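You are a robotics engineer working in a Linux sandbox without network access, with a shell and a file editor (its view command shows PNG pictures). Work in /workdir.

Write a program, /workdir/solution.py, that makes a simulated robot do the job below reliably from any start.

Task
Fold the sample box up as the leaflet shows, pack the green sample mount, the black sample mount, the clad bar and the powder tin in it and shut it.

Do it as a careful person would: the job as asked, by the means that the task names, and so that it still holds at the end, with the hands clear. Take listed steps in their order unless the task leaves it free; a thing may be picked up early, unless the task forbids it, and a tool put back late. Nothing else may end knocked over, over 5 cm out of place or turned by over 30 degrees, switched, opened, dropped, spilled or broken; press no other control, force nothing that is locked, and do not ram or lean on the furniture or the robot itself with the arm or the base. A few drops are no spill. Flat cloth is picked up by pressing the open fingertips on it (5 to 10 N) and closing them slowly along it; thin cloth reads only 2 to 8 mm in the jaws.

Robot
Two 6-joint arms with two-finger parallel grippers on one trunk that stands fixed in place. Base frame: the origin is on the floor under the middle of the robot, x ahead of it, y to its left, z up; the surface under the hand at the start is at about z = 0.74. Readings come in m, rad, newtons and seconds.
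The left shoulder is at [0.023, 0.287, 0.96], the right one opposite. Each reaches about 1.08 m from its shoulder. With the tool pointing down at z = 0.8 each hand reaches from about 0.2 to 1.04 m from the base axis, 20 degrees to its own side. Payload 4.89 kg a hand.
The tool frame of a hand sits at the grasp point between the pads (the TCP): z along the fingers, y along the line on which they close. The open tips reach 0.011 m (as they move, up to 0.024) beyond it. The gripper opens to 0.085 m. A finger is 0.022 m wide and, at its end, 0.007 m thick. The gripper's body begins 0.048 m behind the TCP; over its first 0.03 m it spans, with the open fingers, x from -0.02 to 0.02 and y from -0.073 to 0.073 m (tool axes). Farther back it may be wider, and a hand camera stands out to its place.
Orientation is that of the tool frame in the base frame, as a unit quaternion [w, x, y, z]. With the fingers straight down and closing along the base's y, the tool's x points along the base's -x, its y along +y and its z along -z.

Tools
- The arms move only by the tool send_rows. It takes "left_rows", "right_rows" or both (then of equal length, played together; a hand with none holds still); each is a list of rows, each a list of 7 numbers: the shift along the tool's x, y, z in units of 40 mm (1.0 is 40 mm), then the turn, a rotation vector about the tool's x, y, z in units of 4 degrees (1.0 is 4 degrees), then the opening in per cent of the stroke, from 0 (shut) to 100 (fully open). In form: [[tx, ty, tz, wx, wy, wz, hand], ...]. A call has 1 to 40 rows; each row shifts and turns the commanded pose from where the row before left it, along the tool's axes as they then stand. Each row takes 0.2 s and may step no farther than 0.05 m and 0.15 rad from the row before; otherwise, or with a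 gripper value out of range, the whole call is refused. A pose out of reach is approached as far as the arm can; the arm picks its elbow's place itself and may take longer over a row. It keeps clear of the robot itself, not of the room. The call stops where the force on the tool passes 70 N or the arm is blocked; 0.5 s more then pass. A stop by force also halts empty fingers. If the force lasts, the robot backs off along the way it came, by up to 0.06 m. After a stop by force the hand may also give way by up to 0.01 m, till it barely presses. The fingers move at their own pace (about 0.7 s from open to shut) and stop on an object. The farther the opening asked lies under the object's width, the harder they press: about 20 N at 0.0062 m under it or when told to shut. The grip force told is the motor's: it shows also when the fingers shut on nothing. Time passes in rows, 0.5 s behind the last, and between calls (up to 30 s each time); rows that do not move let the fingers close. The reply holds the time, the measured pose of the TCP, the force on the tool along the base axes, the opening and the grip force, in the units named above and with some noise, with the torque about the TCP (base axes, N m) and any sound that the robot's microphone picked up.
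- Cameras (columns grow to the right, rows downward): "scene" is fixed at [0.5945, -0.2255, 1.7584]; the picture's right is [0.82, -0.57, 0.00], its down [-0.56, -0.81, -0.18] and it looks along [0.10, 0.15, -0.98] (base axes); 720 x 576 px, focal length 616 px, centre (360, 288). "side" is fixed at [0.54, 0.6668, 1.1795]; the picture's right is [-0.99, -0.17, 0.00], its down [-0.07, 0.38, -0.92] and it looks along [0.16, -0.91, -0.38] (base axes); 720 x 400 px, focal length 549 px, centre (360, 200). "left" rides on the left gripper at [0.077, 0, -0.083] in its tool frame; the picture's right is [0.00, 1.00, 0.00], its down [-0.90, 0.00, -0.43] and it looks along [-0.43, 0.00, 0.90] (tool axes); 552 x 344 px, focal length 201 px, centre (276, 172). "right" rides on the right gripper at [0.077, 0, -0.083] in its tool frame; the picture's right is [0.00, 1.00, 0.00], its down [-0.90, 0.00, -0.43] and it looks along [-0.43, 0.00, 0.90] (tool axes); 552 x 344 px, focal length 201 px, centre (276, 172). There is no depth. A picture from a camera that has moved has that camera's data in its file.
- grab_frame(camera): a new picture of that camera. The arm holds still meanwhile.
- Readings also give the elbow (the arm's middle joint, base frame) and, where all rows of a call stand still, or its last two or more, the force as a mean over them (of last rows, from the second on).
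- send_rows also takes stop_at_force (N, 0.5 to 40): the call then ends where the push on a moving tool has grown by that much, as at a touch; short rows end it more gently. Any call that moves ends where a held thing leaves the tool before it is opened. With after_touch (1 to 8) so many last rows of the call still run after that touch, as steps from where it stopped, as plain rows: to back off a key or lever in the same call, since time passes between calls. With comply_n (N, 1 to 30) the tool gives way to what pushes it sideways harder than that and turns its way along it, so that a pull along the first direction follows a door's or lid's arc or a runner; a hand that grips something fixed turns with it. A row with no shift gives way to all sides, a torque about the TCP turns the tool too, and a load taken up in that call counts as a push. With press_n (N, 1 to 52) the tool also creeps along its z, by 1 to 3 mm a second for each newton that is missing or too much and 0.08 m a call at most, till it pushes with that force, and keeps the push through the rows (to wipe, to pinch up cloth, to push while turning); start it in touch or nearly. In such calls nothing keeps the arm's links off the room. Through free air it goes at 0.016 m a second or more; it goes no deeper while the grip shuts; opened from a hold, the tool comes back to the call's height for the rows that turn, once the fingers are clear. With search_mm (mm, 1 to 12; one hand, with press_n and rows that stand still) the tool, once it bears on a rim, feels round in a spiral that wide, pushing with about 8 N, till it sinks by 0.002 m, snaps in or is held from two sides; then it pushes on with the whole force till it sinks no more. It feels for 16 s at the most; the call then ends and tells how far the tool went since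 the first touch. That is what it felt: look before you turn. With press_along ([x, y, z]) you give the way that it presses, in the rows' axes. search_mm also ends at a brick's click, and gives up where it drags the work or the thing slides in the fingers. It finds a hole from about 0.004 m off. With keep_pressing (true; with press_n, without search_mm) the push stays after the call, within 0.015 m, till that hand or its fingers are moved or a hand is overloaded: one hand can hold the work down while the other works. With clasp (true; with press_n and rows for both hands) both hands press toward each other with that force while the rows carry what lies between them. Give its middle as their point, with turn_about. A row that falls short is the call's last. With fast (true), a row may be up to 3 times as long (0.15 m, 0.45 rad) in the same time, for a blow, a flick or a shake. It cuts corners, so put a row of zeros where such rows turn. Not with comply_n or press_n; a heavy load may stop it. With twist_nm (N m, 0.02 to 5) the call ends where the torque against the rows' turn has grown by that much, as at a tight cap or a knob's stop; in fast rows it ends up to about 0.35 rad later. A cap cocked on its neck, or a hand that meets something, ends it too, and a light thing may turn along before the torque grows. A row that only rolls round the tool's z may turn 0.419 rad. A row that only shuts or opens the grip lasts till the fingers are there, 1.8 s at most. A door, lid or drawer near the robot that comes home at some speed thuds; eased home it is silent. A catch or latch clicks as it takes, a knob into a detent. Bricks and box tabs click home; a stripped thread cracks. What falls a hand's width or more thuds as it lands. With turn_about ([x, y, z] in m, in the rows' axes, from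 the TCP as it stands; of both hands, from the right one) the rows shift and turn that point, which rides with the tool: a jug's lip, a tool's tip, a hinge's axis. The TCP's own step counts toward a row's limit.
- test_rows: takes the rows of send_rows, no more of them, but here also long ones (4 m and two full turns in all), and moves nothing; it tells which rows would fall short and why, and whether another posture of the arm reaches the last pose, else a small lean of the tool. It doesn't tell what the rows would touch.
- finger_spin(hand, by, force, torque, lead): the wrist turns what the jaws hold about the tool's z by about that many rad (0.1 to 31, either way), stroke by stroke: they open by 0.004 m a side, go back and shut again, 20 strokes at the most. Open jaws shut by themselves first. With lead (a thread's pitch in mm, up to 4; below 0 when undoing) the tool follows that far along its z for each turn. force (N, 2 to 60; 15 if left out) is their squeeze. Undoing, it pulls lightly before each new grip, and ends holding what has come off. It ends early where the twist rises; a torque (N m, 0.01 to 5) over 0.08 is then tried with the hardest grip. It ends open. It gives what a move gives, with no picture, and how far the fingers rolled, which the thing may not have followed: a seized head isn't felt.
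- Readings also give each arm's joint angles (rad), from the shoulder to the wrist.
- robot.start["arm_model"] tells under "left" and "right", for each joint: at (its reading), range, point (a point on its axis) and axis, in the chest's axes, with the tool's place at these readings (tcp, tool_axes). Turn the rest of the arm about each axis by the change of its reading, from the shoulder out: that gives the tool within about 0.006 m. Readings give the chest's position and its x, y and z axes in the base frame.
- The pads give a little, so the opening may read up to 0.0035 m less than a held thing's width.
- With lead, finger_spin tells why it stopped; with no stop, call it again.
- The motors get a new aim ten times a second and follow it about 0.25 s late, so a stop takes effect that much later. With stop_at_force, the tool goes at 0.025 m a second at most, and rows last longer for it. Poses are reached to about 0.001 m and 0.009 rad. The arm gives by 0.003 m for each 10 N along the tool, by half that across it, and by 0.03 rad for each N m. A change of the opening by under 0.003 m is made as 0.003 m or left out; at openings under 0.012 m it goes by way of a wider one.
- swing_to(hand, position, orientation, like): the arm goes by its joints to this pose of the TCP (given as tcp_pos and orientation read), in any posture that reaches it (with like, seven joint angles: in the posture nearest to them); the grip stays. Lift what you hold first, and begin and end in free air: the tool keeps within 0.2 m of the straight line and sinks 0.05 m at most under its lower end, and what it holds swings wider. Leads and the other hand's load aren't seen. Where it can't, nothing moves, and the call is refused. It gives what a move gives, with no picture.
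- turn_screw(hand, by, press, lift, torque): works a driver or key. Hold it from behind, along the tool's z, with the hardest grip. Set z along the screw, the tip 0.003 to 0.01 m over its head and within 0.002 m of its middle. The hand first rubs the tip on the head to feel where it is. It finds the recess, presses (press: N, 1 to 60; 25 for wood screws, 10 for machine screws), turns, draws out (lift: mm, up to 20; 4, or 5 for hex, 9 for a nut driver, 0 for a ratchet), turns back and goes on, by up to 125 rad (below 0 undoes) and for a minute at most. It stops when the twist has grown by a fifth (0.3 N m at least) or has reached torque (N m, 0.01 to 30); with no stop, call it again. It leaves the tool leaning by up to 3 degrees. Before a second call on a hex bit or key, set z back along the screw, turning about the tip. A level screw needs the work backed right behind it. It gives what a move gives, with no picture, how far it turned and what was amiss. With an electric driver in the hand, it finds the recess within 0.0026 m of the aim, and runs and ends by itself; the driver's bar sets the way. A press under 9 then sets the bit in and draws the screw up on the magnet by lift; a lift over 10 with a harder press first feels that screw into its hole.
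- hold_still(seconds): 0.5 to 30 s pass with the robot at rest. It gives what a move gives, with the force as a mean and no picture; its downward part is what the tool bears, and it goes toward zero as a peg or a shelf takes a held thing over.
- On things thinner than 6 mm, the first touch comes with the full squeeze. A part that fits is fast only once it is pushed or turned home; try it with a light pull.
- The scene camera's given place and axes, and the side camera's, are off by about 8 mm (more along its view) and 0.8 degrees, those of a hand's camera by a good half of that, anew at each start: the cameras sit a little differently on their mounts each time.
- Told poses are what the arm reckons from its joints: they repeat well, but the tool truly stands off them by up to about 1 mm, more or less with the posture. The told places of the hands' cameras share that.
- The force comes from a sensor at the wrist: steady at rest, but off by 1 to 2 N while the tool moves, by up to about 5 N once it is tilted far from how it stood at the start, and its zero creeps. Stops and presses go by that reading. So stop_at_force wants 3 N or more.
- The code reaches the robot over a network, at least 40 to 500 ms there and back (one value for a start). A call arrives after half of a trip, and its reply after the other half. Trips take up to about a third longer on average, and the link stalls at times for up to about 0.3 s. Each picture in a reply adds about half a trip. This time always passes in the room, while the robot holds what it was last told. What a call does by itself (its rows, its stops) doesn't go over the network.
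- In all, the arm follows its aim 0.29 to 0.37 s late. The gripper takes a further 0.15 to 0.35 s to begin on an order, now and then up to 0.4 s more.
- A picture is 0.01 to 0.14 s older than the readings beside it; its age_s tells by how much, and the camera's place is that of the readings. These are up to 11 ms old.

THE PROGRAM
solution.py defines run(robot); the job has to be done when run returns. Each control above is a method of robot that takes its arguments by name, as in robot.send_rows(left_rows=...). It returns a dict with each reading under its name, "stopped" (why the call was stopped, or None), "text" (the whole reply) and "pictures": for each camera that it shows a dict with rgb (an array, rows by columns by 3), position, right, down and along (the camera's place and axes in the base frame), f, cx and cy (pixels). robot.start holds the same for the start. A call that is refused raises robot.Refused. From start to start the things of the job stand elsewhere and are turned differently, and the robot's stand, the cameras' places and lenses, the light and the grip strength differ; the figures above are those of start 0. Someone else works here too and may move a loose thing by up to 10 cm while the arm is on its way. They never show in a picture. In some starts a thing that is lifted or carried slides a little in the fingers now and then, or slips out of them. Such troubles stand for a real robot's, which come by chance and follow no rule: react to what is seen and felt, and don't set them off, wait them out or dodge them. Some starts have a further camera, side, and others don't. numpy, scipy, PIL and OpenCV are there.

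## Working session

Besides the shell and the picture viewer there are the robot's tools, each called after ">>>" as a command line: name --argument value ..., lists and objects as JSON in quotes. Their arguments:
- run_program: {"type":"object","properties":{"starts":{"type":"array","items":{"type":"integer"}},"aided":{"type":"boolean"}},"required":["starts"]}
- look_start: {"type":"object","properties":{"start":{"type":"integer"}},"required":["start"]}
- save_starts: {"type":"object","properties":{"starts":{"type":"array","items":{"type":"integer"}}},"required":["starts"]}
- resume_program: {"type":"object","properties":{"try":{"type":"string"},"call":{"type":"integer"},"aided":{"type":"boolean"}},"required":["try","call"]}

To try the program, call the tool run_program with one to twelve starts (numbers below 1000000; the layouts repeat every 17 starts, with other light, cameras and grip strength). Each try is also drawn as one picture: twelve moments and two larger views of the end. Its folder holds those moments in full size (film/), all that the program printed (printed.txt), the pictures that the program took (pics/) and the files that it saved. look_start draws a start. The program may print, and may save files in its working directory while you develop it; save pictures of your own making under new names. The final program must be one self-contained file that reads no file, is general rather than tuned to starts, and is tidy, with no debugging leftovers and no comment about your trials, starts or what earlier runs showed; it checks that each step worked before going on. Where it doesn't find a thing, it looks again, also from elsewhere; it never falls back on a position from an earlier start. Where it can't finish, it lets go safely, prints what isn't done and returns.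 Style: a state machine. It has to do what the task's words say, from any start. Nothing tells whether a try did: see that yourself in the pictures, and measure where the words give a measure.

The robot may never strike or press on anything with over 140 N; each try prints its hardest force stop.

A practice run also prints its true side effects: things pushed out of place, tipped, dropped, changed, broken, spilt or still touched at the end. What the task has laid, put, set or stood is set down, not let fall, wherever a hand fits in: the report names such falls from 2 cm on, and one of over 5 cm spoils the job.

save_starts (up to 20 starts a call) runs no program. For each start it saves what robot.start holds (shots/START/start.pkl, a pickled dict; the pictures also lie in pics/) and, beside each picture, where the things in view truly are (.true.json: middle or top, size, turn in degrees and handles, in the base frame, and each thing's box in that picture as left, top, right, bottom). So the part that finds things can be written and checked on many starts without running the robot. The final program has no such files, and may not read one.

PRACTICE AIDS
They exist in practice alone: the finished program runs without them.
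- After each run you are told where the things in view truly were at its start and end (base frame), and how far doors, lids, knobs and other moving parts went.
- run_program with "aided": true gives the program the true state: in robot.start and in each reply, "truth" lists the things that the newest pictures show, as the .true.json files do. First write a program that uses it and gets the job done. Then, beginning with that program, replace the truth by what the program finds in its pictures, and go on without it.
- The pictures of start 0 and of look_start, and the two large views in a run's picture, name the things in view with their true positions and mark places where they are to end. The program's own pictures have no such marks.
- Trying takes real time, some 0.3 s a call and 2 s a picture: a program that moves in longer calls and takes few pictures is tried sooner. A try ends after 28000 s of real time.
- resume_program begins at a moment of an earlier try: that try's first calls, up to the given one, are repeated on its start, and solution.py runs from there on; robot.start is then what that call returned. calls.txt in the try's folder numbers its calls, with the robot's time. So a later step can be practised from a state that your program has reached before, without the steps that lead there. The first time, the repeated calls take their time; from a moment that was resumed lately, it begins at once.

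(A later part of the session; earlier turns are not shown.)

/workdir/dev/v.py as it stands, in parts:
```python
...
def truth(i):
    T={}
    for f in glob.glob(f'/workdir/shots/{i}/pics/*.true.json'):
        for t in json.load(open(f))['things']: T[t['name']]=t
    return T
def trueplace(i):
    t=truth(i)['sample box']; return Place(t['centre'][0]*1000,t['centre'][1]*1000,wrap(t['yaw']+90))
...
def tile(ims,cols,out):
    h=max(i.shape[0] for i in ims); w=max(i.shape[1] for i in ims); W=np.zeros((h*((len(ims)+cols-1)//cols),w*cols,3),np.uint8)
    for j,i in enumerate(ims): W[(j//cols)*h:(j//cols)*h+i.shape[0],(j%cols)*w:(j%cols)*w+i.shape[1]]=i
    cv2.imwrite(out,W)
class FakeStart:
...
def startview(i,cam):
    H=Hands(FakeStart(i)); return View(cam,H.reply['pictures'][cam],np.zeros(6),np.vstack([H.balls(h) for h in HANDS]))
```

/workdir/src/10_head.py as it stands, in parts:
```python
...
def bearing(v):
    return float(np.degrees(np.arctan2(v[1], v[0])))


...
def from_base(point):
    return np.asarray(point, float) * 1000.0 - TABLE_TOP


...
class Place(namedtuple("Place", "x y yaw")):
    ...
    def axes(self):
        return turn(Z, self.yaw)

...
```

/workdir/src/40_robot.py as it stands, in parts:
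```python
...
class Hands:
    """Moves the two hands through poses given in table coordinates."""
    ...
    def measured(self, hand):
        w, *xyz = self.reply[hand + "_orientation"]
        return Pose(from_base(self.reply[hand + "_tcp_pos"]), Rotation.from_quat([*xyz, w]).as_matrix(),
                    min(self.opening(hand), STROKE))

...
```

```bash
cd /workdir && for r in runs/0{10,11,12,13,14,15,16,17,18}_start8; do echo "=== $r"; sed -n '/^def run/,$p' $r/solution.py | head -50; done; echo; sed -n '/^def run/,$p' solution.py
```

```text
=== runs/010_start8
def run(robot):
    b=Bot(robot); b.setbox(0.5727,-0.1355,13.3)
    release(b,'right')
    b.go(left=[b.W([-60,100,90],down(120),0),b.W([-160,20,70],down(180),0)])
    hold(b,'right',35,-25,-60,15,cam=-90)
    R=front(b,'left')
    b.snap('right','scene')
    off=np.array([-0.011,0,tipz(0)])
    P=lambda x,z:b.W([x,20,z],R,0,off)
    for x,z in [(-68,70),(-60,68),(-52,63),(-46,56),(-43,49),(-42,43)]:
        b.go(tag='roll',left=[4,P(x,z)])
    b.snap('right','scene')
=== runs/011_start8
def run(robot):
    b=Bot(robot); b.setbox(0.5727,-0.1355,13.3)
    h='left'; y=20
    R=down(180); off=np.array([-0.011,0,tipz(0)])
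    P=lambda x,z:b.W([x,y,z],R,0,off)
    b.go(**{h:[P(-164,6),3,P(-164,0.0)]})
    b.touch(h,[1,0,0],10,4)
    al=[float(v) for v in b.R[h].T@(b.B@X)]
    b.go(tag='pre',press_n=16,press_along=al,**{h:[(b.p[h],b.R[h],0)]*4})
    for i in range(3):
        b.sync(h) if 0 else None
        b.go(tag='lift',step=0.003,press_n=16,press_along=al,**{h:[(b.p[h]+Z*0.015,b.R[h],0)]})
    b.snap('scene','left')
=== runs/012_start8
def run(robot):
    b=Bot(robot); b.setbox(0.5767,-0.1350,13.3)
    h='left'; y=20
    R=down(180); off=np.array([-0.011,0,tipz(0)])
    P=lambda x,z:b.W([x,y,z],R,0,off)
    for x,z in [(-135,50),(-120,56),(-105,62),(-90,66),(-78,68),(-66,68),(-54,66),(-42,62),(-32,55),(-26,48),(-24,42),(-24,35),(-26,28)]:
        b.go(tag='roll',left=[5,P(x,z)])
    b.snap('right','scene')
    b.go(tag='up',left=[10,P(-24,45),P(-50,70),P(-100,95)])
    b.snap('right','scene')
=== runs/013_start8
def run(robot):
    b=Bot(robot); b.setbox(0.570,-0.135,13.3)
    h='right'; s=-1
    H=(0,s*91.5);u=(0,s)
    R=down(-90); off=np.array([-0.011,0,tipz(0)])
    P=lambda d,z:b.W([0,s*(91.5+d),z],R,0,off)
    A=lambda th:arcpt(b,H,u,th,31,-1.5,R)
    b.snap('scene')
    b.go(tag='side',**{h:[20,P(44,36),P(44,8),8,P(35,10),P(26,22),P(16,27),A(95)]})
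    def back(): b.go(tag='REST',**{h:[15,A(100),P(16,30),P(38,30)]})
    b.go(tag='REST',**{h:[15,P(16,30),P(38,27)]})
    b.go(tag='again',**{h:[15,P(16,27),A(95)]}); b.wait(20)
    b.go(tag='REST',**{h:[15,P(16,30),P(38,27)]})
    for top in (130,148):
        for t in (0,0,4,10,25):
            b.go(tag='to %d'%top,**{h:[15,P(16,27),A(100),A(120),A(top)]})
            if t: b.wait(t)
            b.go(tag='REST %d %d'%(top,t),**{h:[15,A(120),A(100),P(20,30)]})
    b.snap('scene')
=== runs/014_start8
def run(robot):
    b=Bot(robot); b.setbox(0.570,-0.135,13.3)
    b.go(left=[b.W([0,45,150],down(90),0)],right=[b.W([0,-135,150],down(-90),0)])
    hold(b,'left',0,45,90)
    side(b,'right',-1)
    release(b,'left'); b.go(left=[b.W([0,150,80],down(90),0)]); rebox(b)
    hold(b,'right',0,-45,-90)
    side(b,'left',1)
    rebox(b)
    ear(b,'left',1,1); ear(b,'left',-1,1)
    release(b,'right'); b.go(right=[b.W([0,-150,80],down(-90),0)]); rebox(b)
    hold(b,'left',0,45,90)
    ear(b,'right',1,-1); ear(b,'right',-1,-1)
    b.snap('scene','left','right')
=== runs/015_start8
def run(robot):
    b=Bot(robot); b.setbox(0.5773,-0.1378,13.3)
    nudge(b,'right',-1)
    release(b,'left')
    hold(b,'right',0,-45,-90)
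    nudge(b,'left',1)
    release(b,'right'); b.go(right=[b.W([-160,-40,80],down(-90),0)])
    rebox(b)
    hold(b,'left',35,45,90,n=50)
    h='right'; g=60; half=0.0427*g/100
    R=down(-90); sg=np.sign((R.T@X)[1])
    off=np.array([0,sg*(half+0.007),tipz(g)])
    F=Flap(b,(-76.5,-5),(-1,0),R,off,g)
    edge(b,h,F,83)
    b.go(tag='pre',right=[3,F.P(83-5,0.2)])
    for th in (5,10,15,20,25,30):
        b.go(tag='pry',right=[3,F.A(th,77,-1.3)])
    b.snap('right','left')
=== runs/016_start8
def run(robot):
    b=Bot(robot); b.setbox(0.577,-0.138,13.3)
    h='right'
    F=Flap(b,(-76.5,0),(-1,0))
    edge(b,h,F,83)
    b.go(tag='pre',right=[3,F.P(83-6,0.2)])
    b.go(tag='pry',right=[3]+[F.A(th,77,-1.3) for th in (5,10,15,20)])
    b.go(tag='pry',right=[3]+[F.A(th,76,-1.3) for th in (25,30)])
    b.go(tag='out',right=[10,F.P(88,38),20,F.P(88,10)])
    P=lambda x,z:F.P(-76.5-x,z)
    for x,z in [(-150,14),(-145,28),(-135,40),(-120,50),(-105,58),(-90,63),(-78,65),(-66,65),(-54,63),(-42,59),(-32,53),(-26,46),(-24,40),(-24,34),(-24,28),(-26,22),(-28,17)]:
        b.go(tag='roll',right=[5,P(x,z)])
    b.wait(5)
    b.snap('left')
    b.go(tag='up',right=[10,P(-24,45),P(-50,70),P(-100,85)])
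    b.snap('left')
=== runs/017_start8
def run(robot):
    b=Bot(robot); b.setbox(0.577,-0.138,13.3)
    h='right'
    F=Flap(b,(-76.5,0),(-1,0))
    edge(b,h,F,83)
    b.go(tag='pre',right=[3,F.P(83-5,0.2)])
    b.go(tag='pry',right=[3]+[F.A(th,78,-1.3) for th in (5,10,15,20,25,30)])
    P=lambda x,z:F.P(-76.5-x,z)
    for x,z in [(-135,48),(-120,55),(-105,60),(-90,63),(-78,65),(-66,65),(-54,63),(-42,59),(-32,53),(-26,46),(-24,40),(-24,34),(-24,28),(-26,22),(-28,17)]:
        b.go(tag='roll',right=[5,P(x,z)])
    b.wait(5)
    b.snap('left')
    b.go(tag='up',right=[10,P(-24,45),P(-50,70),P(-100,85)])
    b.snap('left')
=== runs/018_start8
def run(robot):
    b=Bot(robot); b.setbox(0.577,-0.138,13.3)
    release(b,'left',10)
    R=down(90,90,12)
    b.go(left=[b.W([35,30,8],R,0)])
    al=[float(v) for v in b.R['left'].T@-Z]
    b.go(tag='drag',press_n=8,press_along=al,left=[b.W([35,30,8],R,0)]*5+[6,b.W([-10,30,8],R,0)])
    b.sync('left'); b.rel('left',[0,0,20]); b.sync('left')
    b.snap('scene'); t=b.truebox(); print(t)
    b.setbox(t['centre'][0],t['centre'][1],t['yaw']+90)
    hold(b,'left',35,45,90,n=50,z=20)
    h='right'
    F=Flap(b,(-76.5,0),(-1,0))
    b.go(right=[F.P(95,80)])
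    edge(b,h,F,83,-6)
    Q=lambda th,r,ov:F.P(r*np.cos(np.radians(th)),r*np.sin(np.radians(th))-ov)
    b.go(tag='pre',right=[3,Q(0,79,6)])
    for th,r,ov in [(10,79,6),(20,79,6),(30,79,6),(40,79,6),(50,79,6),(60,79,7),(70,79,8),(80,79,9),(90,79,10),(100,79,11)]:
        b.go(tag='arc%d'%th,right=[3.5,Q(th,r,ov)])
    P=lambda x,z:F.P(-76.5-x,z)
    for x,z in [(-52,65),(-42,59),(-34,53),(-30,46),(-28,40),(-28,34),(-28,28),(-30,22),(-32,17)]:
        b.go(tag='roll',right=[5,P(x,z)])
    b.wait(5)
    b.snap('left')
    b.go(tag='up',right=[10,P(-24,45),P(-50,70),P(-100,85)])
    b.snap('left')

def run(robot):
    b=Bot(robot)
    def up(h,y): 
        p=b.p[h].copy(); p[2]=max(p[2],1.0); return [(p,b.R[h],0),(np.array([0.33,y,1.0]),down(180),0)]
    b.go(left=up('left',0.42),right=up('right',-0.6))
    b.snap('scene'); t=b.truebox(); yaw=(t['yaw']+90+180)%360-180; c=t['centre']
    print(t)
    rev=abs(yaw)>90
    b.setbox(c[0],c[1],yaw); m=b.o+b.B@[0.062,0,0]
    b.setbox(m[0],m[1],yaw-180*np.sign(yaw) if rev else yaw)
    b.go(right=[b.W([-40,-40,130],down(-90,180,8),0)]); b.snap('right')
    b.go(right=[b.W([-90,0,130],down(180,180,5),0)]); b.snap('right')
    b.go(right=[b.W([-90,-250,170],down(180),0)],left=[b.W([-90,200,200],down(90,135,10),0),b.W([-80,60,140],down(90,135,15),0)]); b.snap('left')
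    b.go(left=[b.W([-120,20,140],down(180,135,15),0)]); b.snap('left')
    b.go(left=[b.W([-120,200,220],down(180),0),(np.array([0.33,0.42,1.0]),down(180),0)])
    b.snap('scene'); t=b.truebox(); yaw=(t['yaw']+90+180)%360-180; c=t['centre']; print(t)
    b.setbox(c[0],c[1],yaw)
    R=down(0 if rev else 180); h='right'
    b.go(right=[b.W([40,0,90],R,100),b.W([40,0,12],R,100)])
    b.touch(h,[0,0,-1],15,4)
    p,R0=b.p[h],b.R[h]
    sg=-1 if (yaw>0 and not rev) else 1
    for k,(d,a) in enumerate((((-0.0,0,0),10),((-0.03,0,0),20))):
        b.go(step=0.006,ang=0.04,tag='spin',press_n=6,right=[(p,b.R[h],100)]*3+[(p+d,rot(Z,sg*a)@R0,100)]*3); b.sync(h)
        b.snap('scene'); print(b.truebox())
    b.rel(h,[0,0,100]); b.snap('right')
```

View /workdir/start0/pics/000_scene.png

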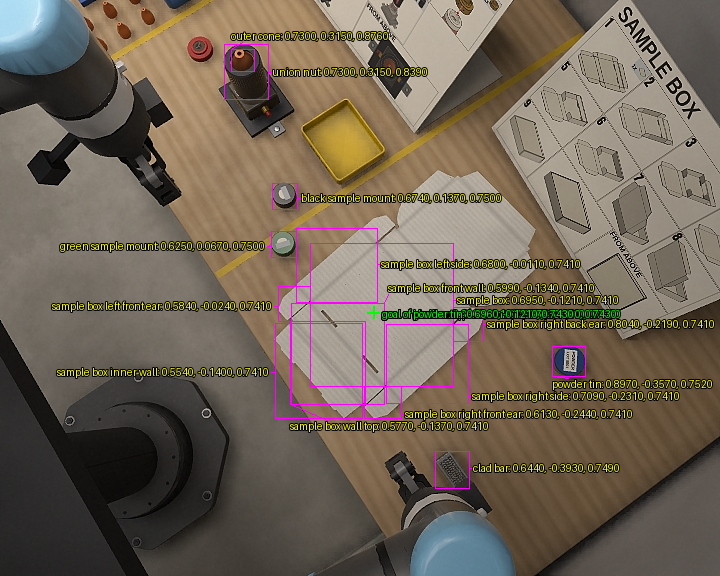

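```bash
cd /workdir && ls pics; cat > dev/t5.py <<'E'
exec(open('/workdir/dev/v.py').read())
ims=[]
for i in range(17):
    w=startview(i,'scene'); print(i,w.wood.round(0), w.rgb.mean((0,1)).round(0))
    if i in (1,3,4,9,12,15):
            im=w.rgb.copy(); im[...,0]+=90*w.covered; ims.append(np.clip(im,0,255).astype(np.uint8)[:,:,::-1])
            C=w.colours; ims.append((np.stack([C['blue']+C['grey']*.6,C['green']+C['grey']*.6+C['yellow'],C['wood']*.4+C['grey']*.6+C['yellow']],-1).clip(0,1)*255).astype(np.uint8))
tile([cv2.resize(i,None,fx=0.68,fy=0.68) for i in ims],4,'pics/m.png')
E
python3 dev/t5.py
```

```text
avg.npy
m.png
rect0.png
rect1.png
0 [127. 103.  74.] [115. 103.  89.]
1 [133. 108.  76.] [122. 112.  96.]
2 [139. 113.  81.] [130. 116.  96.]
3 [164. 134.  92.] [155. 141. 116.]
4 [122. 107.  80.] [113. 111.  99.]
5 [125.  95.  67.] [124. 106.  87.]
6 [162. 136.  93.] [145. 136. 112.]
7 [150. 122.  89.] [129. 119. 108.]
8 [129. 109.  80.] [119. 114. 103.]
9 [183. 145.  98.] [164. 145. 120.]
10 [139. 116.  85.] [138. 130. 113.]
11 [170. 141. 103.] [146. 138. 125.]
12 [139. 103.  66.] [128. 106.  80.]
13 [173. 147. 111.] [154. 146. 136.]
14 [138. 119.  91.] [119. 117. 107.]
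15 [136. 109.  77.] [129. 115.  97.]
16 [119.  98.  69.] [118. 107.  87.]
```

View /workdir/pics/m.png

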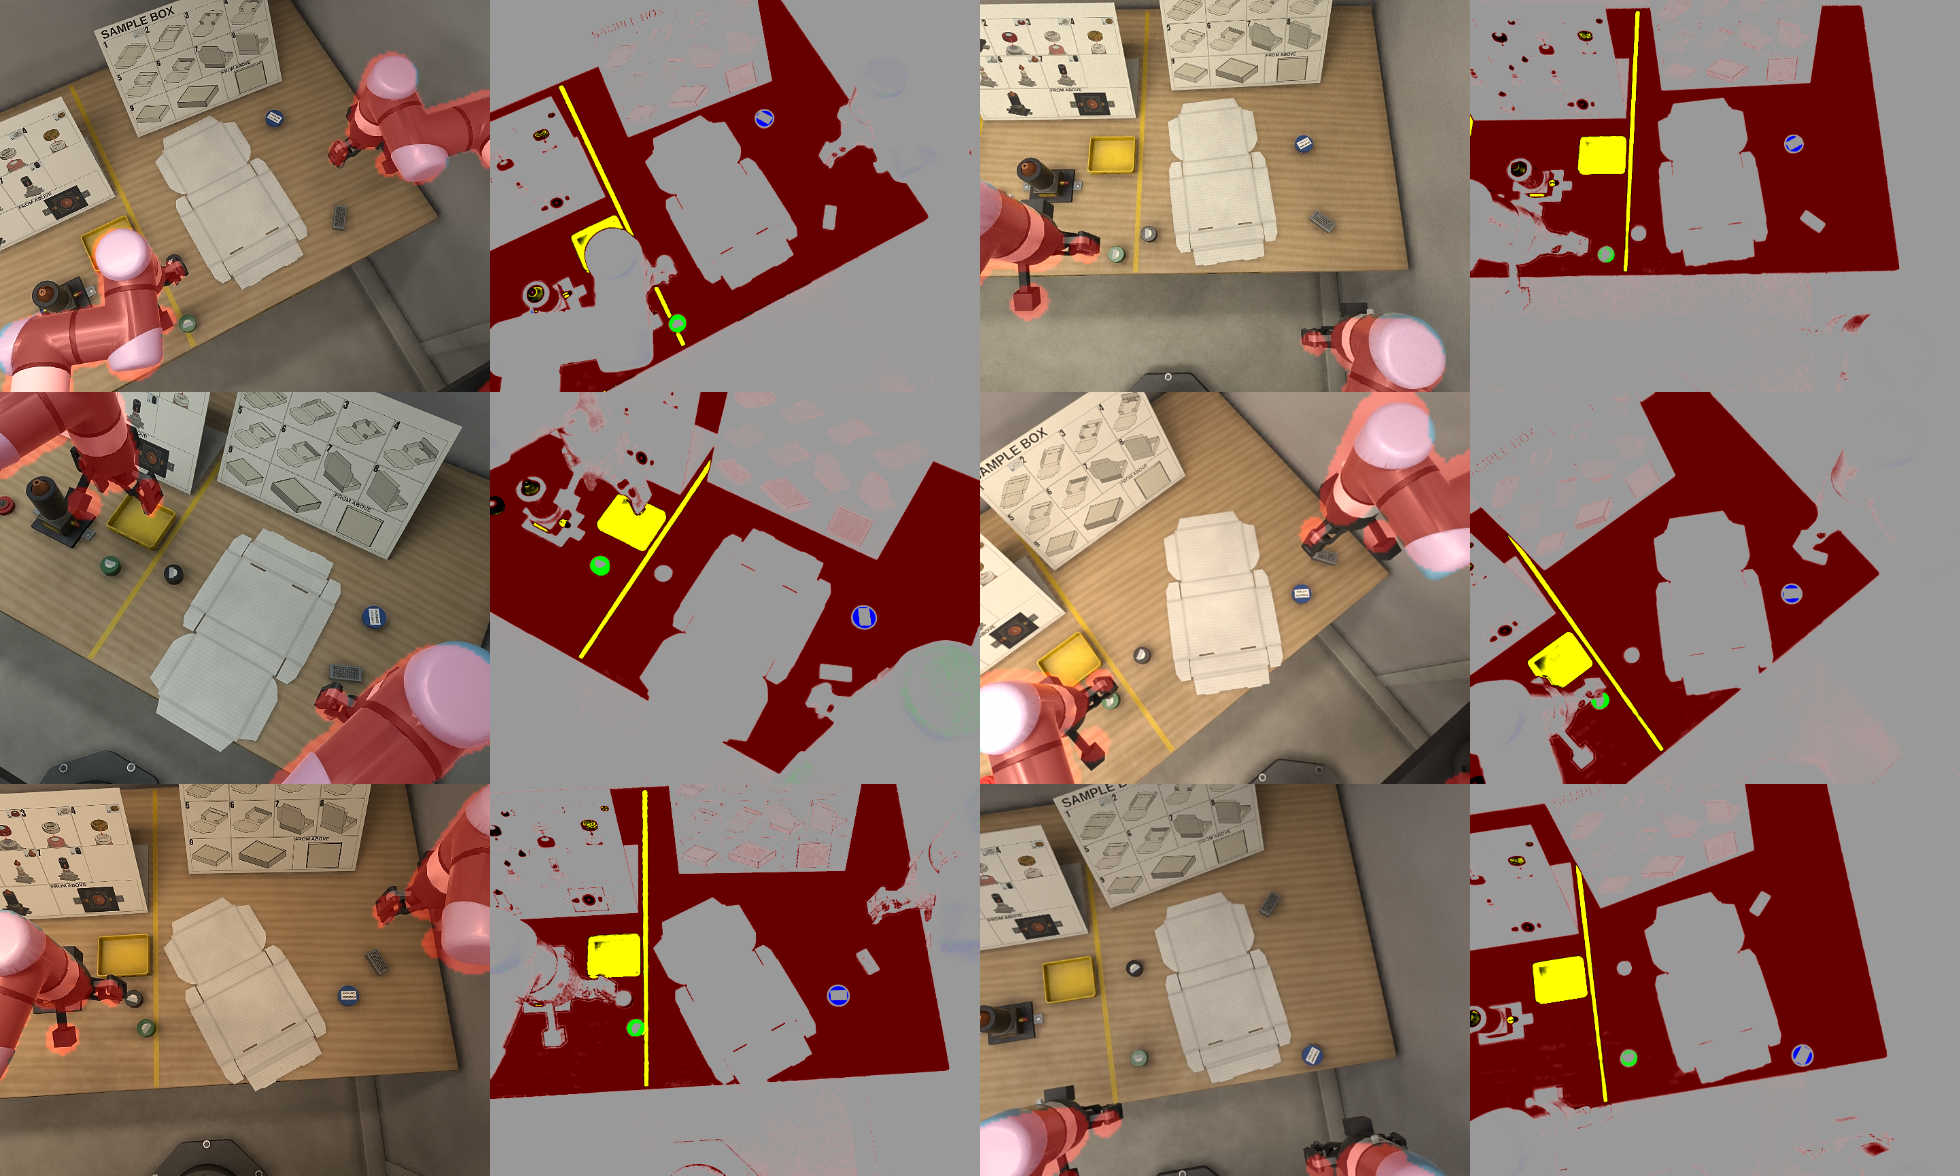

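```bash
cd /workdir && for r in 018 019 020 022; do echo "== $r"; cut -c1-190 runs/${r}_start8/printed.txt | tail -n 19; done
```

```text
== 018
#17 arc50 | l F [ 1 -2 49] | r tip [-139.9   -0.4   55. ] e [-1.5 -0.4  0.5] 0.4 F [-5.5 -0.5  2.7] o 0.0 T fw:34 iw:13 wt:19
#18 arc60 | l F [ 1 -2 49] | r tip [-127.4   -0.5   61.7] e [-0.4 -0.5  0.3] 0.4 F [-3.9  0.2  3. ] o 0.0 T fw:46 iw:11 wt:17
#19 arc70 | l F [ 1 -2 49] | r tip [-114.4   -0.3   65.7] e [ 0.1 -0.3 -0.6] 0.4 F [-2.7 -1.1  1.5] o 0.0 T fw:58 iw:9 wt:16
#20 arc80 | l F [ 1 -2 49] | r tip [-101.3   -0.1   67.9] e [-0.1 -0.2 -0.9] 0.4 F [-2.7 -0.6  1.2] o 0.0 T fw:71 iw:6 wt:13
#21 arc90 | l F [ 1 -2 49] | r tip [-87.5  -0.4  68.7] e [-0.1 -0.4 -0.3] 0.4 F [-2.5 -0.9  1.5] o 0.0 T fw:83 wt:12
#22 arc100 | l F [ 1 -2 49] | r tip [-75.5  -0.4  66.3] e [-1.6 -0.4 -0.5] 0.6 F [-5.8 -1.7  2.6] o 0.0 T fw:91 iw:9 lfe:94 rfe:94 wt:17
#23 roll | l F [ 1 -2 49] | r tip [-64.4  -0.4  64.4] e [-1.2 -0.4 -0.6] 0.5 F [-6.3 -0.7  2.6] o 0.0 T fw:92 iw:11 lfe:108 rfe:108 wt:33
#24 roll | l F [ 1 -2 49] | r tip [-53.9  -0.1  59.4] e [-0.9 -0.2  0.4] 0.3 F [-3.8  0.5  2.3] o 0.0 T wt:50
#25 roll | l F [ 1 -2 49] | r tip [-45.7  -0.4  52.8] e [-0.7 -0.5 -0.2] 0.3 F [-2.6 -0.3  2.8] o 0.0 T [1. 1. 1.] -76 0 wt:63
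#26 roll | l F [ 1 -2 50] | r tip [-41.8  -0.3  46.2] e [-0.8 -0.3  0.2] 0.3 F [-2.2  0.   4.1] o 0.0 T wt:73
#27 roll | l F [ 1 -2 49] | r tip [-39.   -0.4  41.2] e [ 0.1 -0.5  1.2] 0.3 F [-2.6 -0.1  5.7] o 0.0 T iw:10 lfe:106 rfe:106 wt:82
#28 roll | l F [ 2 -2 49] | r tip [-38.8  -0.4  39.5] e [ 0.3 -0.5  5.5] 0.3 F [-4.3 -1.7 16.4] o 0.0 T iw:13 wt:83
#29 roll | l F [ 2 -2 49] | r tip [-39.   -0.3  37.2] e [ 0.1 -0.3  9.2] 0.4 F [-5.8 -1.7 25.4] o 0.0 T iw:22 ls:90 rs:90 wt:81
#30 roll | l F [ 2 -2 49] | r tip [-39.6  -0.4  24.9] e [ 1.3 -0.4  2.9] 0.3 F [2.1 0.4 8.8] o 0.0 T fw:91 iw:32 lfe:94 ls:92 rfe:94 rs:92 wt:99
#31 roll | l F [ 1 -2 49] | r tip [-40.7  -0.2  19.5] e [ 2.2 -0.2  2.5] 0.4 F [3.5 0.5 6.5] o 0.0 T iw:43
#32 wait 5 232.9 [ 1.0197 -1.6971 49.5   ] [3.177  0.3416 5.9   ] T iw:44 lfe:91 rfe:91
#33 snap ('left',) T 
#34 up | l F [ 1 -1 50] | r tip [-110.3   -0.8   83.7] e [ 0.7 -0.8 -1.3] 0.4 F [ 0.8 -0.5  0.9] o 0.0 T fw:53 iw:24 lfe:89 ls:89 rfe:89 rs:89 wt:58
#35 snap ('left',) T 
== 019
#1 to | l F [ 1 -1 50] | r tip [-84.4   0.3  44.1] e [0.  0.3 0.1] 0.2 F [-0.1 -0.7  1.2] o 64.0 T [0. 0. 1.] -76 0 fw:53 iw:24 lbe:93 lfe:89 ls:89 rbe:92 rfe:89 rs:89 wt:58
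#2 st | l F [ 1 -1 49] | r tip [-67.1   0.1  44.2] e [0.4 0.  0.2] 0.1 F [-0.7 -0.8  0.2] o 64.5 T fw:58
#3 st | l F [ 1 -1 50] | r tip [-53.   -0.2  44.3] e [-0.4 -0.2  0.3] 0.4 F [-2.9 -3.3  0.4] o 62.0 T fw:85
#4 st | l F [ 1 -1 49] | r tip [-59.9   0.1  41.1] e [-0.3 -0.   0.2] 0.3 F [-1.8 -0.4  1.9] o 47.3 T fw:84 lfe:90 rfe:90
#5 st | l F [ 1 -1 49] | r tip [-58.9   0.3  35.3] e [0.6 0.3 0.3] 0.1 F [-1.6 -1.1  1.8] o 41.5 T fw:88 iw:25 wt:70
#6 st | l F [ 1 -1 49] | r tip [-61.    0.1  27.9] e [0.  0.1 0.4] 0.1 F [-0.7 -1.6  2.8] o 35.5 T fw:89 iw:30 wt:86
#7 st | l F [ 1 -1 49] | r tip [-62.7   0.3  21.8] e [0.7 0.3 1.8] 0.2 F [0.  0.  5.2] o 30.7 T fw:91 iw:35 ls:90 rs:90 wt:94
#8 st | l F [ 1 -1 50] | r tip [-65.4   0.5  17.7] e [1.  0.6 2.7] 0.4 F [-2.2 -1.7  3.3] o 25.5 stopped in row 3 (right hand): the held thing left the tool; T fw:90 iw:44 wt:98
#9 st | l F [ 1 -1 49] | r tip [-68.3   0.6  16.4] e [0.7 0.5 4.4] 0.1 F [ 0.6  2.6 12.5] o 20.0 T iw:57
#10 st | l F [ 1 -1 49] | r tip [-69.4   0.6  16.1] e [2.1 0.5 5.1] 1.0 F [ 3.7 -0.6 12.8] o 19.2 T fw:88 iw:60 lfe:89 rfe:89 wt:97
#11 st | l F [ 1 -1 49] | r tip [-69.6   0.6  16.4] e [3.1 0.5 5.4] 0.9 F [ 6.4 -0.3 13. ] o 19.2 T 
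#12 wait 2 263.6 [ 0.4373 -1.1396 49.6   ] [ 5.821  -0.2146 13.2   ] T iw:62 wt:96
#13 snap ('left',) T wt:95
#14 open | l F [ 0 -1 50] | r tip [-73.3  -0.6  70. ] e [-0.2 -0.6 -0. ] 0.2 F [-0.3 -0.   1.2] o 29.5 T fw:53 iw:35 ls:89 rs:89 wt:58
#17 snap ('left', 'right', 'scene') T 
== 020
left_opening: 0.0
left_gripper_force: 15.6
left_joint angles: [0.552, 0.75, 0.0, 1.628, 2.546, 1.429, -0.764]
left_elbow: [0.3031, 0.2621, 1.2708]
right_tcp_pos: [0.4755, -0.1639, 0.7841]
right_orientation: [0.001, 0.789, -0.615, -0.002]
right_contact_force: [-2.5, -0.7, -13.0]
right_mean force: [-2.32, -0.29, -13.0]
right_wrist_torque: [-0.05, -0.11, -0.03]
right_opening: 0.0092
right_gripper_force: 19.7
right_joint angles: [0.272, 0.379, 0.0, 2.187, 2.562, 1.569, -1.543]
right_elbow: [0.2088, -0.371, 1.3551]
chest position: [-0.0008, -0.0001, 0.96]
chest axes: [[1.0, 0.0, 0.0008], [0.0, 1.0, 0.0], [-0.0008, 0.0, 1.0]]
#13 snap ('left',) T 
#14 rel | l F [ 0 -1 50] | r tip [-73.7  -0.2  20. ] e [ -3.9  -0.6 -10.7] 0.9 F [ 0.9 -0.1  1.1] o 34.5/0 T [-0. -1.  1.] -76 0 iw:108
#15 rel | l F [ 0 -1 50] | r tip [-71.5  -0.1  84.6] e [-1.7 -0.5 -6.1] 0.9 F [-0.2 -0.   0.9] o 34.5/0 T 
#17 snap ('left', 'right') T 
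== 022
#4 rel | l F [ 1 -1 49] | r tip [-73.6  -0.1  13.3] e [-0.4 -0.2  1.8] 0.5 F [-3.4  1.2  4.9] o 9.5/18 T 
#5 rel | l F [ 1 -1 50] | r tip [-73.6  -0.2  13.3] e [-0.5 -0.3  3.3] 0.4 F [-1.5  1.9  6.7] o 9.5/19 T 
#6 rel | l F [ 1 -1 49] | r tip [-73.5  -0.2  13.3] e [-0.4 -0.4  4.8] 0.5 F [-4.6 -2.3 12.8] o 9.5/19 T 
#7 rel | l F [ 1 -1 49] | r tip [-73.5  -0.1  13.2] e [-0.4 -0.2  6.2] 0.4 F [-3.2 -1.3 14.4] o 9.5/18 T wt:72
#8 rel | l F [ 1 -1 49] | r tip [-73.4  -0.1  12.8] e [-0.3 -0.3  7.3] 0.4 F [-4.6  1.9 19.1] o 9.5/19 T iw:106 wt:75
#9 rel | l F [ 1 -1 49] | r tip [-73.5  -0.2  12.3] e [-0.4 -0.4  8.3] 0.4 F [-4.5 -1.7 21.5] o 9.5/19 heard: click, click T iw:101 wt:80
#10 rel | l F [ 1 -1 49] | r tip [-73.5  -0.2  12.3] e [-0.4 -0.4  9.8] 0.4 F [-5.6 -1.6 25.5] o 9.5/19 T 
#11 wait 3 326.1 [ 1.7226 -0.9448 49.1   ] [-5.6745 -1.2648 25.5   ] T 
torque: [0.01, 0.1, 0.1]
right_opening: 0.0095
right_gripper_force: 19.0
right_joint angles: [0.269, 0.398, 0.0, 2.189, 2.583, 1.566, -1.543]
right_elbow: [0.2169, -0.3689, 1.3519]
chest position: [-0.0013, 0.0001, 0.9601]
chest axes: [[1.0, 0.0, 0.0014], [0.0, 1.0, -0.0002], [-0.0014, 0.0002, 1.0]]
#12 snap ('right',) T 
#13 rel | l F [ 1 -1 50] | r tip [-73.1  -0.4  13.1] e [-0.  -0.6  9.7] 0.5 F [ 0.  -0.2  1.4] o 34.5/0 T fw:89 iw:99
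#14 rel | l F [ 1 -1 49] | r tip [-73.   -0.5  73.5] e [ 0.1 -0.6  0.1] 0.4 F [-0.2  0.   1.4] o 34.5/0 T 
#15 snap ('right',) T 
```

```bash
cd /workdir && cat > dev/t6.py <<'E'
exec(open('/workdir/dev/v.py').read())
for i in range(17):
    H=Hands(FakeStart(i)); T=truth(i); p=trueplace(i)
    print(i,*[H.measured(h).point.round(0) for h in HANDS],[round(bearing(H.measured(h).axes[:,0])) for h in HANDS],np.round(p),*[from_base(T[n]['centre'])[:2].round(0) if n in T else None for n in ITEMS])
E
python3 dev/t6.py; cat runs/035_start8/printed.txt | cut -c1-200 | grep -v '^    '
```

```text
0 [540. 149. 322.] [ 584. -368.  254.] [180, 180] [ 695. -121.    8.] [625.  67.] [674. 137.] [ 644. -393.] [ 897. -357.]
1 [605. 102. 244.] [ 663. -392.  264.] [180, 180] [ 729. -149.    2.] [554.  78.] [697.  46.] [ 612. -364.] [ 926. -353.]
2 [555.  76. 310.] [ 418. -374.  316.] [180, 180] [ 758. -214.  -22.] [767. 147.] [692. -15.] [ 674. -387.] [ 852. -468.]
3 [559.  34. 342.] [ 414. -436.  244.] [180, 180] [ 736. -228.    7.] [597.  34.] [647. -44.] [ 672. -482.] [ 882. -448.]
4 [645.  48. 243.] [ 479. -441.  284.] [-180, 180] [ 664. -212.  178.] [588. 110.] [634. -17.] [ 612. -418.] [ 741. -423.]
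5 [559.  45. 334.] [ 444. -342.  247.] [180, -180] [ 685. -215.  -19.] [681. 153.] [825. -27.] [ 570. -438.] [ 808. -469.]
6 [666.  39. 234.] [ 532. -500.  266.] [-180, 180] [ 663. -213.   21.] [594.  42.] [682.  36.] [ 732. -417.] [ 630. -445.]
7 [549. 112. 290.] [ 537. -395.  294.] [180, -180] [ 620. -109.  -27.] [599. 182.] [584. 111.] [ 468. -339.] [ 492. -478.]
8 [549. 115. 314.] [ 449. -335.  273.] [180, 180] [ 570. -135.   13.] [594. 137.] [541.  54.] [ 534. -432.] [ 740. -370.]
9 [654. 125. 253.] [ 616. -397.  327.] [180, 180] [ 664. -183.  -30.] [681. 133.] [720.  17.] [ 635. -487.] [ 598. -376.]
10 [473. -38. 256.] [ 375. -417.  319.] [180, 180] [ 613. -225.   26.] [466. -64.] [576. -31.] [ 467. -442.] [ 610. -454.]
11 [559. -37. 254.] [ 523. -462.  289.] [-180, 180] [ 579. -287.  -14.] [566.  -4.] [468. -82.] [ 634. -481.] [ 769. -435.]
12 [551. 102. 255.] [ 652. -463.  300.] [-180, 180] [ 562. -190.   25.] [535.  58.] [605.  87.] [ 659. -488.] [ 581. -407.]
13 [551. 100. 322.] [ 484. -430.  266.] [180, 180] [ 713. -140.    3.] [618.  32.] [835.  38.] [ 580. -363.] [ 741. -411.]
14 [664.  15. 259.] [ 617. -495.  298.] [-180, 180] [ 666. -235.  -29.] [661.  84.] [604. -13.] [ 574. -555.] [ 662. -428.]
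15 [560.  16. 306.] [ 449. -403.  324.] [180, 180] [ 731. -256.    8.] [647. -32.] [864. -48.] [ 974. -405.] [ 588. -436.]
16 [643.  68. 258.] [ 432. -356.  283.] [180, 180] [ 736. -145.   27.] [562.  43.] [679.  62.] [ 722. -374.] [ 616. -359.]
#1  | l tip [-81.   44.8  49.2] e [ 0.4 -0.3  1. ] 0.3 F [ 0.1 -0.2 -0.3] o 0.0/21 | r tip [224.8 -73.4  80. ] e [ 0.  -0.4  0.3] 0.4 F [-0.3  0.3  1.7] o 42.5/0 T [0. 0. 1.] -78 0 fw:89 iw:94 lbe:93 
#2 press [-80.8  44.7  39.6] [-1.2  3.7 12.5] []
#3 (50, 0, 141) | l F [-1  3 12] | r tip [197.9 -73.1 107. ] e [ 0.  -0.1  0.2] 0.3 F [ 0.6 -0.3  1.3] o 42.5/0 T 
#4 (65, 0, 141) | l F [-1  3 13] | r tip [157.1 -73.1 132.6] e [ 0.4 -0.   0.5] 0.2 F [0.7 0.4 1. ] o 42.5/0 T l:2
#5 (80, 0, 130) | l F [-1  4 12] | r tip [112.9 -84.8 154. ] e [ 0.2 -0.8  1. ] 0.3 F [0.9 1.2 1.4] o 42.8/0 T l:4
#6 (90, 5, 125) | l F [-1  3 13] | r tip [ 70.1 -84.1 151. ] e [ 0.3 -0.1  1.2] 0.4 F [0.5 1.  2.3] o 42.8/0 T l:6 llw:64
#7 (90, 20, 120) | l F [-1  3 12] | r tip [ 37.1 -83.8 139.6] e [0.2 0.2 1.3] 0.4 F [1.4 0.5 2.8] o 42.8/1 T l:18 rbe:92
#8 (90, 35, 115) | l F [-1  3 12] | r tip [ 11.8 -83.7 121. ] e [0.  0.2 0.9] 0.4 F [2.1 0.7 2. ] o 42.8/0 T l:33
#9 (90, 47, 112) | l F [-1  3 12] | r tip [-11.6 -83.5 111.4] e [0.3 0.5 1.3] 0.4 F [2.2 0.7 2.1] o 42.8/0 T l:45
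#10 wait 5 629.7 [-1.2136  2.4139 12.2   ] [1.8953 0.7126 2.1   ] T 
#11 rel | l tip [-90.7  55.3  59. ] e [ 0.4  0.8 -5.5] 0.7 F [ 0.3 -0.6 -1. ] o 0.0/21 T 
#12  | l tip [-20.8 124.4 101.1] e [-0.2 -0.5  0.9] 0.2 F [ 0.1 -0.7 -0.8] o 0.0/21 T lbe:93
#14 snap ('scene', 'side') T 
#15  | l tip [-21.1 112.4  99.9] e [-0.4 -0.6 -0.3] 0.3 F [ 0.5 -0.7 -0.2] o 0.0/21 T 
#16  | l tip [-20.9  93.8 100.1] e [-0.2  0.7  0. ] 0.5 F [ 0.8  3.6 -0.5] o 0.0/16 | r tip [-11.4 -64.9 111.5] e [ 0.6 -0.8  1.4] 0.4 F [ 1.  -4.7  2.9] o 43.5/2 T [-0. -1.  1.] -78 0 llw:100 ls:92 r
#18 snap ('scene', 'side') T 
#19  | l tip [-25.6  93.8  91.9] e [0.1 0.7 0.4] 0.4 F [0.9 2.5 0.7] o 0.0/16 | r tip [-17.1 -64.3 104. ] e [ 0.5 -0.3  2. ] 0.2 F [ 0.8 -3.3  2.6] o 44.0/2 T l:50 llw:101 rlw:102
#20  | l tip [-30.9  93.3  80.7] e [-0.4  0.2  0.2] 0.4 F [0.7 3.4 0.2] o 0.0/16 | r tip [-23.7 -64.6  93.5] e [-0.1 -0.6  1.6] 0.2 F [ 1.  -3.4  1.9] o 44.0/2 T [-1. -1.  1.] -78 0 l:56 llw:102
#21  | l tip [-34.9  93.5  67.4] e [-0.1  0.4  0.1] 0.3 F [ 1.6  3.9 -0.6] o 0.0/16 | r tip [-29.1 -64.3  81. ] e [-0.  -0.3  1.7] 0.3 F [ 0.8 -4.7  3. ] o 44.0/3 T fw:89 l:63
#22  | l tip [-37.9  94.1  54. ] e [-0.5  1.   0.4] 0.3 F [ 0.2  2.5 -0.3] o 0.0/16 | r tip [-32.9 -64.5  67.9] e [ 0.1 -0.5  1.8] 0.2 F [ 0.3 -3.7  2.7] o 44.0/2 T [-0. -1.  1.] -78 0 l:70 llw:100 rl
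#23  | l tip [-37.7 120.5  53.3] e [-0.2  0.5 -0.3] 0.2 F [ 0.7 -1.  -0.9] o 0.0/21 | r tip [-29.6 -66.8  77.8] e [-0.1  0.1  1.2] 0.3 F [ 0.6 -0.   0.2] o 42.5/0 T [-1.  2.  1.] -78 0 l:71 llw:90 rlw
#24  | l tip [-20.2 130.2 150.4] e [-0.3  0.1  0.4] 0.4 F [ 0.7 -0.5 -1.4] o 0.0/21 | r tip [-29.6 -44.7  77.6] e [-0.1  0.3  1. ] 0.1 F [ 0.3 -0.1  0.4] o 0.0/19 T bw:91
#25 77 | r tip [-32.2 -44.3  69.4] e [0.2 0.4 2.2] 0.6 F [ 1.4 -0.5  2.2] o 0.0/16 T l:75
#26 82 | r tip [-34.1 -44.6  59.8] e [0.2 0.4 2.2] 0.2 F [-0.3 -0.4  3.9] o 0.0/16 T l:80 llw:89
#27 87 | r tip [-35.3 -44.5  49.7] e [0.  0.5 1.9] 0.3 F [-0.  -1.   3.5] o 0.0/16 T l:85 llw:88
#28 90 | r tip [-35.8 -44.4  44.2] e [-0.2  0.5  2.2] 0.5 F [0.5 0.5 3.4] o 0.0/16 T l:88
#29 92 | r tip [-39.6 -44.8  39.6] e [0.4 0.1 1.5] 0.4 F [ 0.9 -0.7  3.4] o 0.0/16 T l:90
#31 snap ('scene', 'side') T rs:89
#32 wait 7 666.6 [ 0.501  -0.5186 -1.2   ] [ 0.3181 -0.8882  2.1   ] T 
#33 rel | r tip [-39.7 -44.5  49.5] e [0.3 0.4 1.4] 0.4 F [ 0.  -0.9  0.8] o 0.0/20 T 
#34 rel | r tip [-39.8 -44.9 179.6] e [0.2 0.  1.5] 0.4 F [-0.4 -0.3  0.9] o 0.0/19 T lbe:93 ls:91
#36 snap ('scene', 'side') T 
#37 wait 20 692.3 [ 0.501  -0.5186 -1.1   ] [-0.3357 -0.1315  0.8   ] T 
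#39 snap ('scene', 'side') T 
```

```bash
cd /workdir && for r in 020 021; do echo "== $r"; cut -c1-170 runs/${r}_start8/printed.txt | grep '^#' | head -n 14; done; head -c 900 runs/020_start8/calls.txt | tail -c 300; cat shots/8/pics/000_scene.true.json | python3 -c "
import json,sys
for t in json.load(sys.stdin)['things']:
    if t['name'] in ('sample box','sample box front wall','clad bar','powder tin') or 'goal' in t['name']: print(t)"
```

```text
== 020
#1 wait 0.5 262.1 [ 0.5585 -1.0668 49.6   ] [ 6.379  -0.4568 13.    ] T [0. 0. 1.] -76 0 fw:88 iw:61 lbe:93 lfe:89 ls:90 rbe:92 rfe:89 rs:90 wt:96
#2 rel | l F [ 1 -1 49] | r tip [-69.5   0.5  16.3] e [-0.1  0.  -0. ] 0.1 F [ 5.8 -0.2 13.1] o 18.7/26 T iw:62
#3 rel | l F [ 0 -1 50] | r tip [-69.6   0.6  16.3] e [-0.2  0.  -1.5] 0.1 F [ 7.7 -0.2  7.4] o 18.7/26 T wt:95
#4 rel | l F [ 0 -1 50] | r tip [-69.8   0.6  16.3] e [-0.4  0.1 -3. ] 0.2 F [8.3 0.1 5. ] o 18.7/26 T iw:63
#5 rel | l F [ 0 -1 50] | r tip [-69.9   0.6  16.4] e [-0.5  0.1 -4.4] 0.2 F [9.  0.2 2. ] o 18.7/26 T iw:64 wt:94
#6 rel | l F [-1 -1 50] | r tip [-70.    0.5  16.5] e [-0.6  0.  -5.8] 0.2 F [10.5  0.7  0.8] o 18.5/26 T iw:65
#7 rel | l F [-1 -1 50] | r tip [-70.1   0.5  16.5] e [-0.7  0.1 -7.3] 0.2 F [11.3  0.7 -1.9] o 18.5/26 T wt:93
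#8 rel | l F [-1 -1 50] | r tip [-70.3   0.6  16.6] e [-0.8  0.1 -8.7] 0.0 F [ 8.2  2.5 -4.4] o 18.5/26 T iw:67 wt:92
#9 rel | l F [-1 -1 50] | r tip [-72.1   0.6  17.8] e [-2.4  0.1 -9. ] 0.4 F [ 6.3  2.2 -4.3] o 14.7/19 T iw:89 wt:78
#10 rel | l F [-1 -1 50] | r tip [-72.5   0.5  18.1] e [ -2.8   0.1 -10.2] 0.6 F [ 5.2  1.8 -6.3] o 14.0/17 T [-1.  0.  1.] -76 0 fw:89 iw:94 wt:75
#11 rel | l F [-2 -1 51] | r tip [-74.2   0.5  19.6] e [ -4.2   0.  -10.2] 1.1 F [  0.1   1.1 -13.9] o 9.2/20 T [0. 0. 2.] -76 0 bw:1 fw:90 iw:110 lfe:90 rfe:90 wt:70
#12 wait 2 277.3 [-0.5569 -1.4071 50.4   ] [ -2.5951  -0.0744 -13.    ] T [-0. -1.  2.] -76 0
#13 snap ('left',) T 
#14 rel | l F [ 0 -1 50] | r tip [-73.7  -0.2  20. ] e [ -3.9  -0.6 -10.7] 0.9 F [ 0.9 -0.1  1.1] o 34.5/0 T [-0. -1.  1.] -76 0 iw:108
== 021
#1  | l F [ 0 -1 50] | r tip [-71.4  -0.   48.4] e [-0.4 -0.   0.4] 0.1 F [-0.7 -0.1  1.4] o 0.0/22 T [-0. -0.  1.] -76 0 bw:1 fw:90 iw:108 lbe:93 ls:90 rbe:92 rs:90 wt:7
#2  | l F [ 0 -1 50] | r tip [-70.8   0.4  44. ] e [ 0.1  0.4 -0. ] 0.2 F [ 0.  -0.8  0.5] o 0.0/21 T 
#3  | l F [ 0 -1 50] | r tip [-70.7   0.1  43.7] e [0.2 0.1 0.7] 0.2 F [ 0.3 -0.7  2. ] o 0.0/21 T 
#4  | l F [ 0 -2 50] | r tip [-71.    0.3  43.5] e [-0.   0.3  1.5] 0.2 F [ 1.2 -0.9  4.2] o 0.0/21 T 
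#5  | l F [ 0 -1 50] | r tip [-70.9   0.3  43.3] e [0.1 0.3 2.3] 0.2 F [0.6 1.2 6.9] o 0.0/21 T 
#6  | l F [ 0 -2 50] | r tip [-70.9   0.3  43.3] e [0.1 0.3 3.3] 0.2 F [ 0.4 -1.2  9.6] o 0.0/21 T iw:107
#7  | l F [ 0 -2 49] | r tip [-70.9   0.3  43.2] e [0.1 0.3 5.2] 0.2 F [-0.8  1.  12.8] o 0.0/21 T 
#8  | l F [ 1 -2 49] | r tip [-70.8   0.3  43.1] e [0.2 0.3 7.1] 0.2 F [-1.8 -1.7 17.8] o 0.0/21 T 
#9  | l F [ 1 -2 49] | r tip [-70.7   0.3  43. ] e [0.2 0.3 9. ] 0.3 F [-3.1 -2.  23. ] o 0.0/21 T [0. 0. 1.] -76 0
#10  | l F [ 1 -2 49] | r tip [-70.7   0.3  42.9] e [ 0.2  0.3 10.9] 0.3 F [-4.2 -2.1 28.4] o 0.0/21 T 
#11 wait 5 302.3 [ 1.0926 -1.8183 48.9   ] [-4.0006 -1.9913 28.1   ] T 
#12  | l F [ 0 -1 49] | r tip [-71.2   0.2  80. ] e [-0.3  0.1 -0. ] 0.1 F [-0.2 -0.7 -0.2] o 0.0/21 T 
#13 wait 3 307.5 [ 0.1948 -1.2853 49.8   ] [-0.3392 -0.5338  0.1   ] T 
#15 snap ('left', 'right') T iw:106
.3 s send_rows
32 103.1 s hold_still
33 105.7 s send_rows
34 107.0 s send_rows
35 108.8 s send_rows
36 109.1 s grab_frame
37 112.1 s send_rows
38 114.3 s send_rows
39 121.0 s send_rows
40 126.8 s hold_still
41 129.4 s send_rows
42 135.6 s send_rows
43 141.4 s hold_still
44 144.0 s send_rows
45 144.3{'name': 'sample box', 'centre': [0.57, -0.135, 0.741], 'size': [0.183, 0.153, 0.003], 'yaw': -77.0, 'tilt': 0, 'foot_top_z': [0.74, 0.743], 'box': [298, 304, 424, 415]}
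{'name': 'clad bar', 'centre': [0.534, -0.432, 0.749], 'size': [0.06, 0.028, 0.018], 'yaw': -110.0, 'tilt': 0, 'foot_top_z': [0.74, 0.758], 'box': [506, 454, 529, 480]}
{'name': 'powder tin', 'centre': [0.74, -0.37, 0.752], 'size': [0.047, 0.047, 0.024], 'yaw': -47.0, 'tilt': 0, 'foot_top_z': [0.74, 0.764], 'box': [513, 321, 543, 350]}
{'name': 'sample box front wall', 'centre': [0.476, -0.157, 0.741], 'moves': 'turns', 'axis': [-0.23, 0.97, 0.0], 'pivot': [0.496, -0.153, 0.741], 'now': -0.0, 'shut_open': [90.0, 0.0], 'box': [291, 387, 402, 438]}
```

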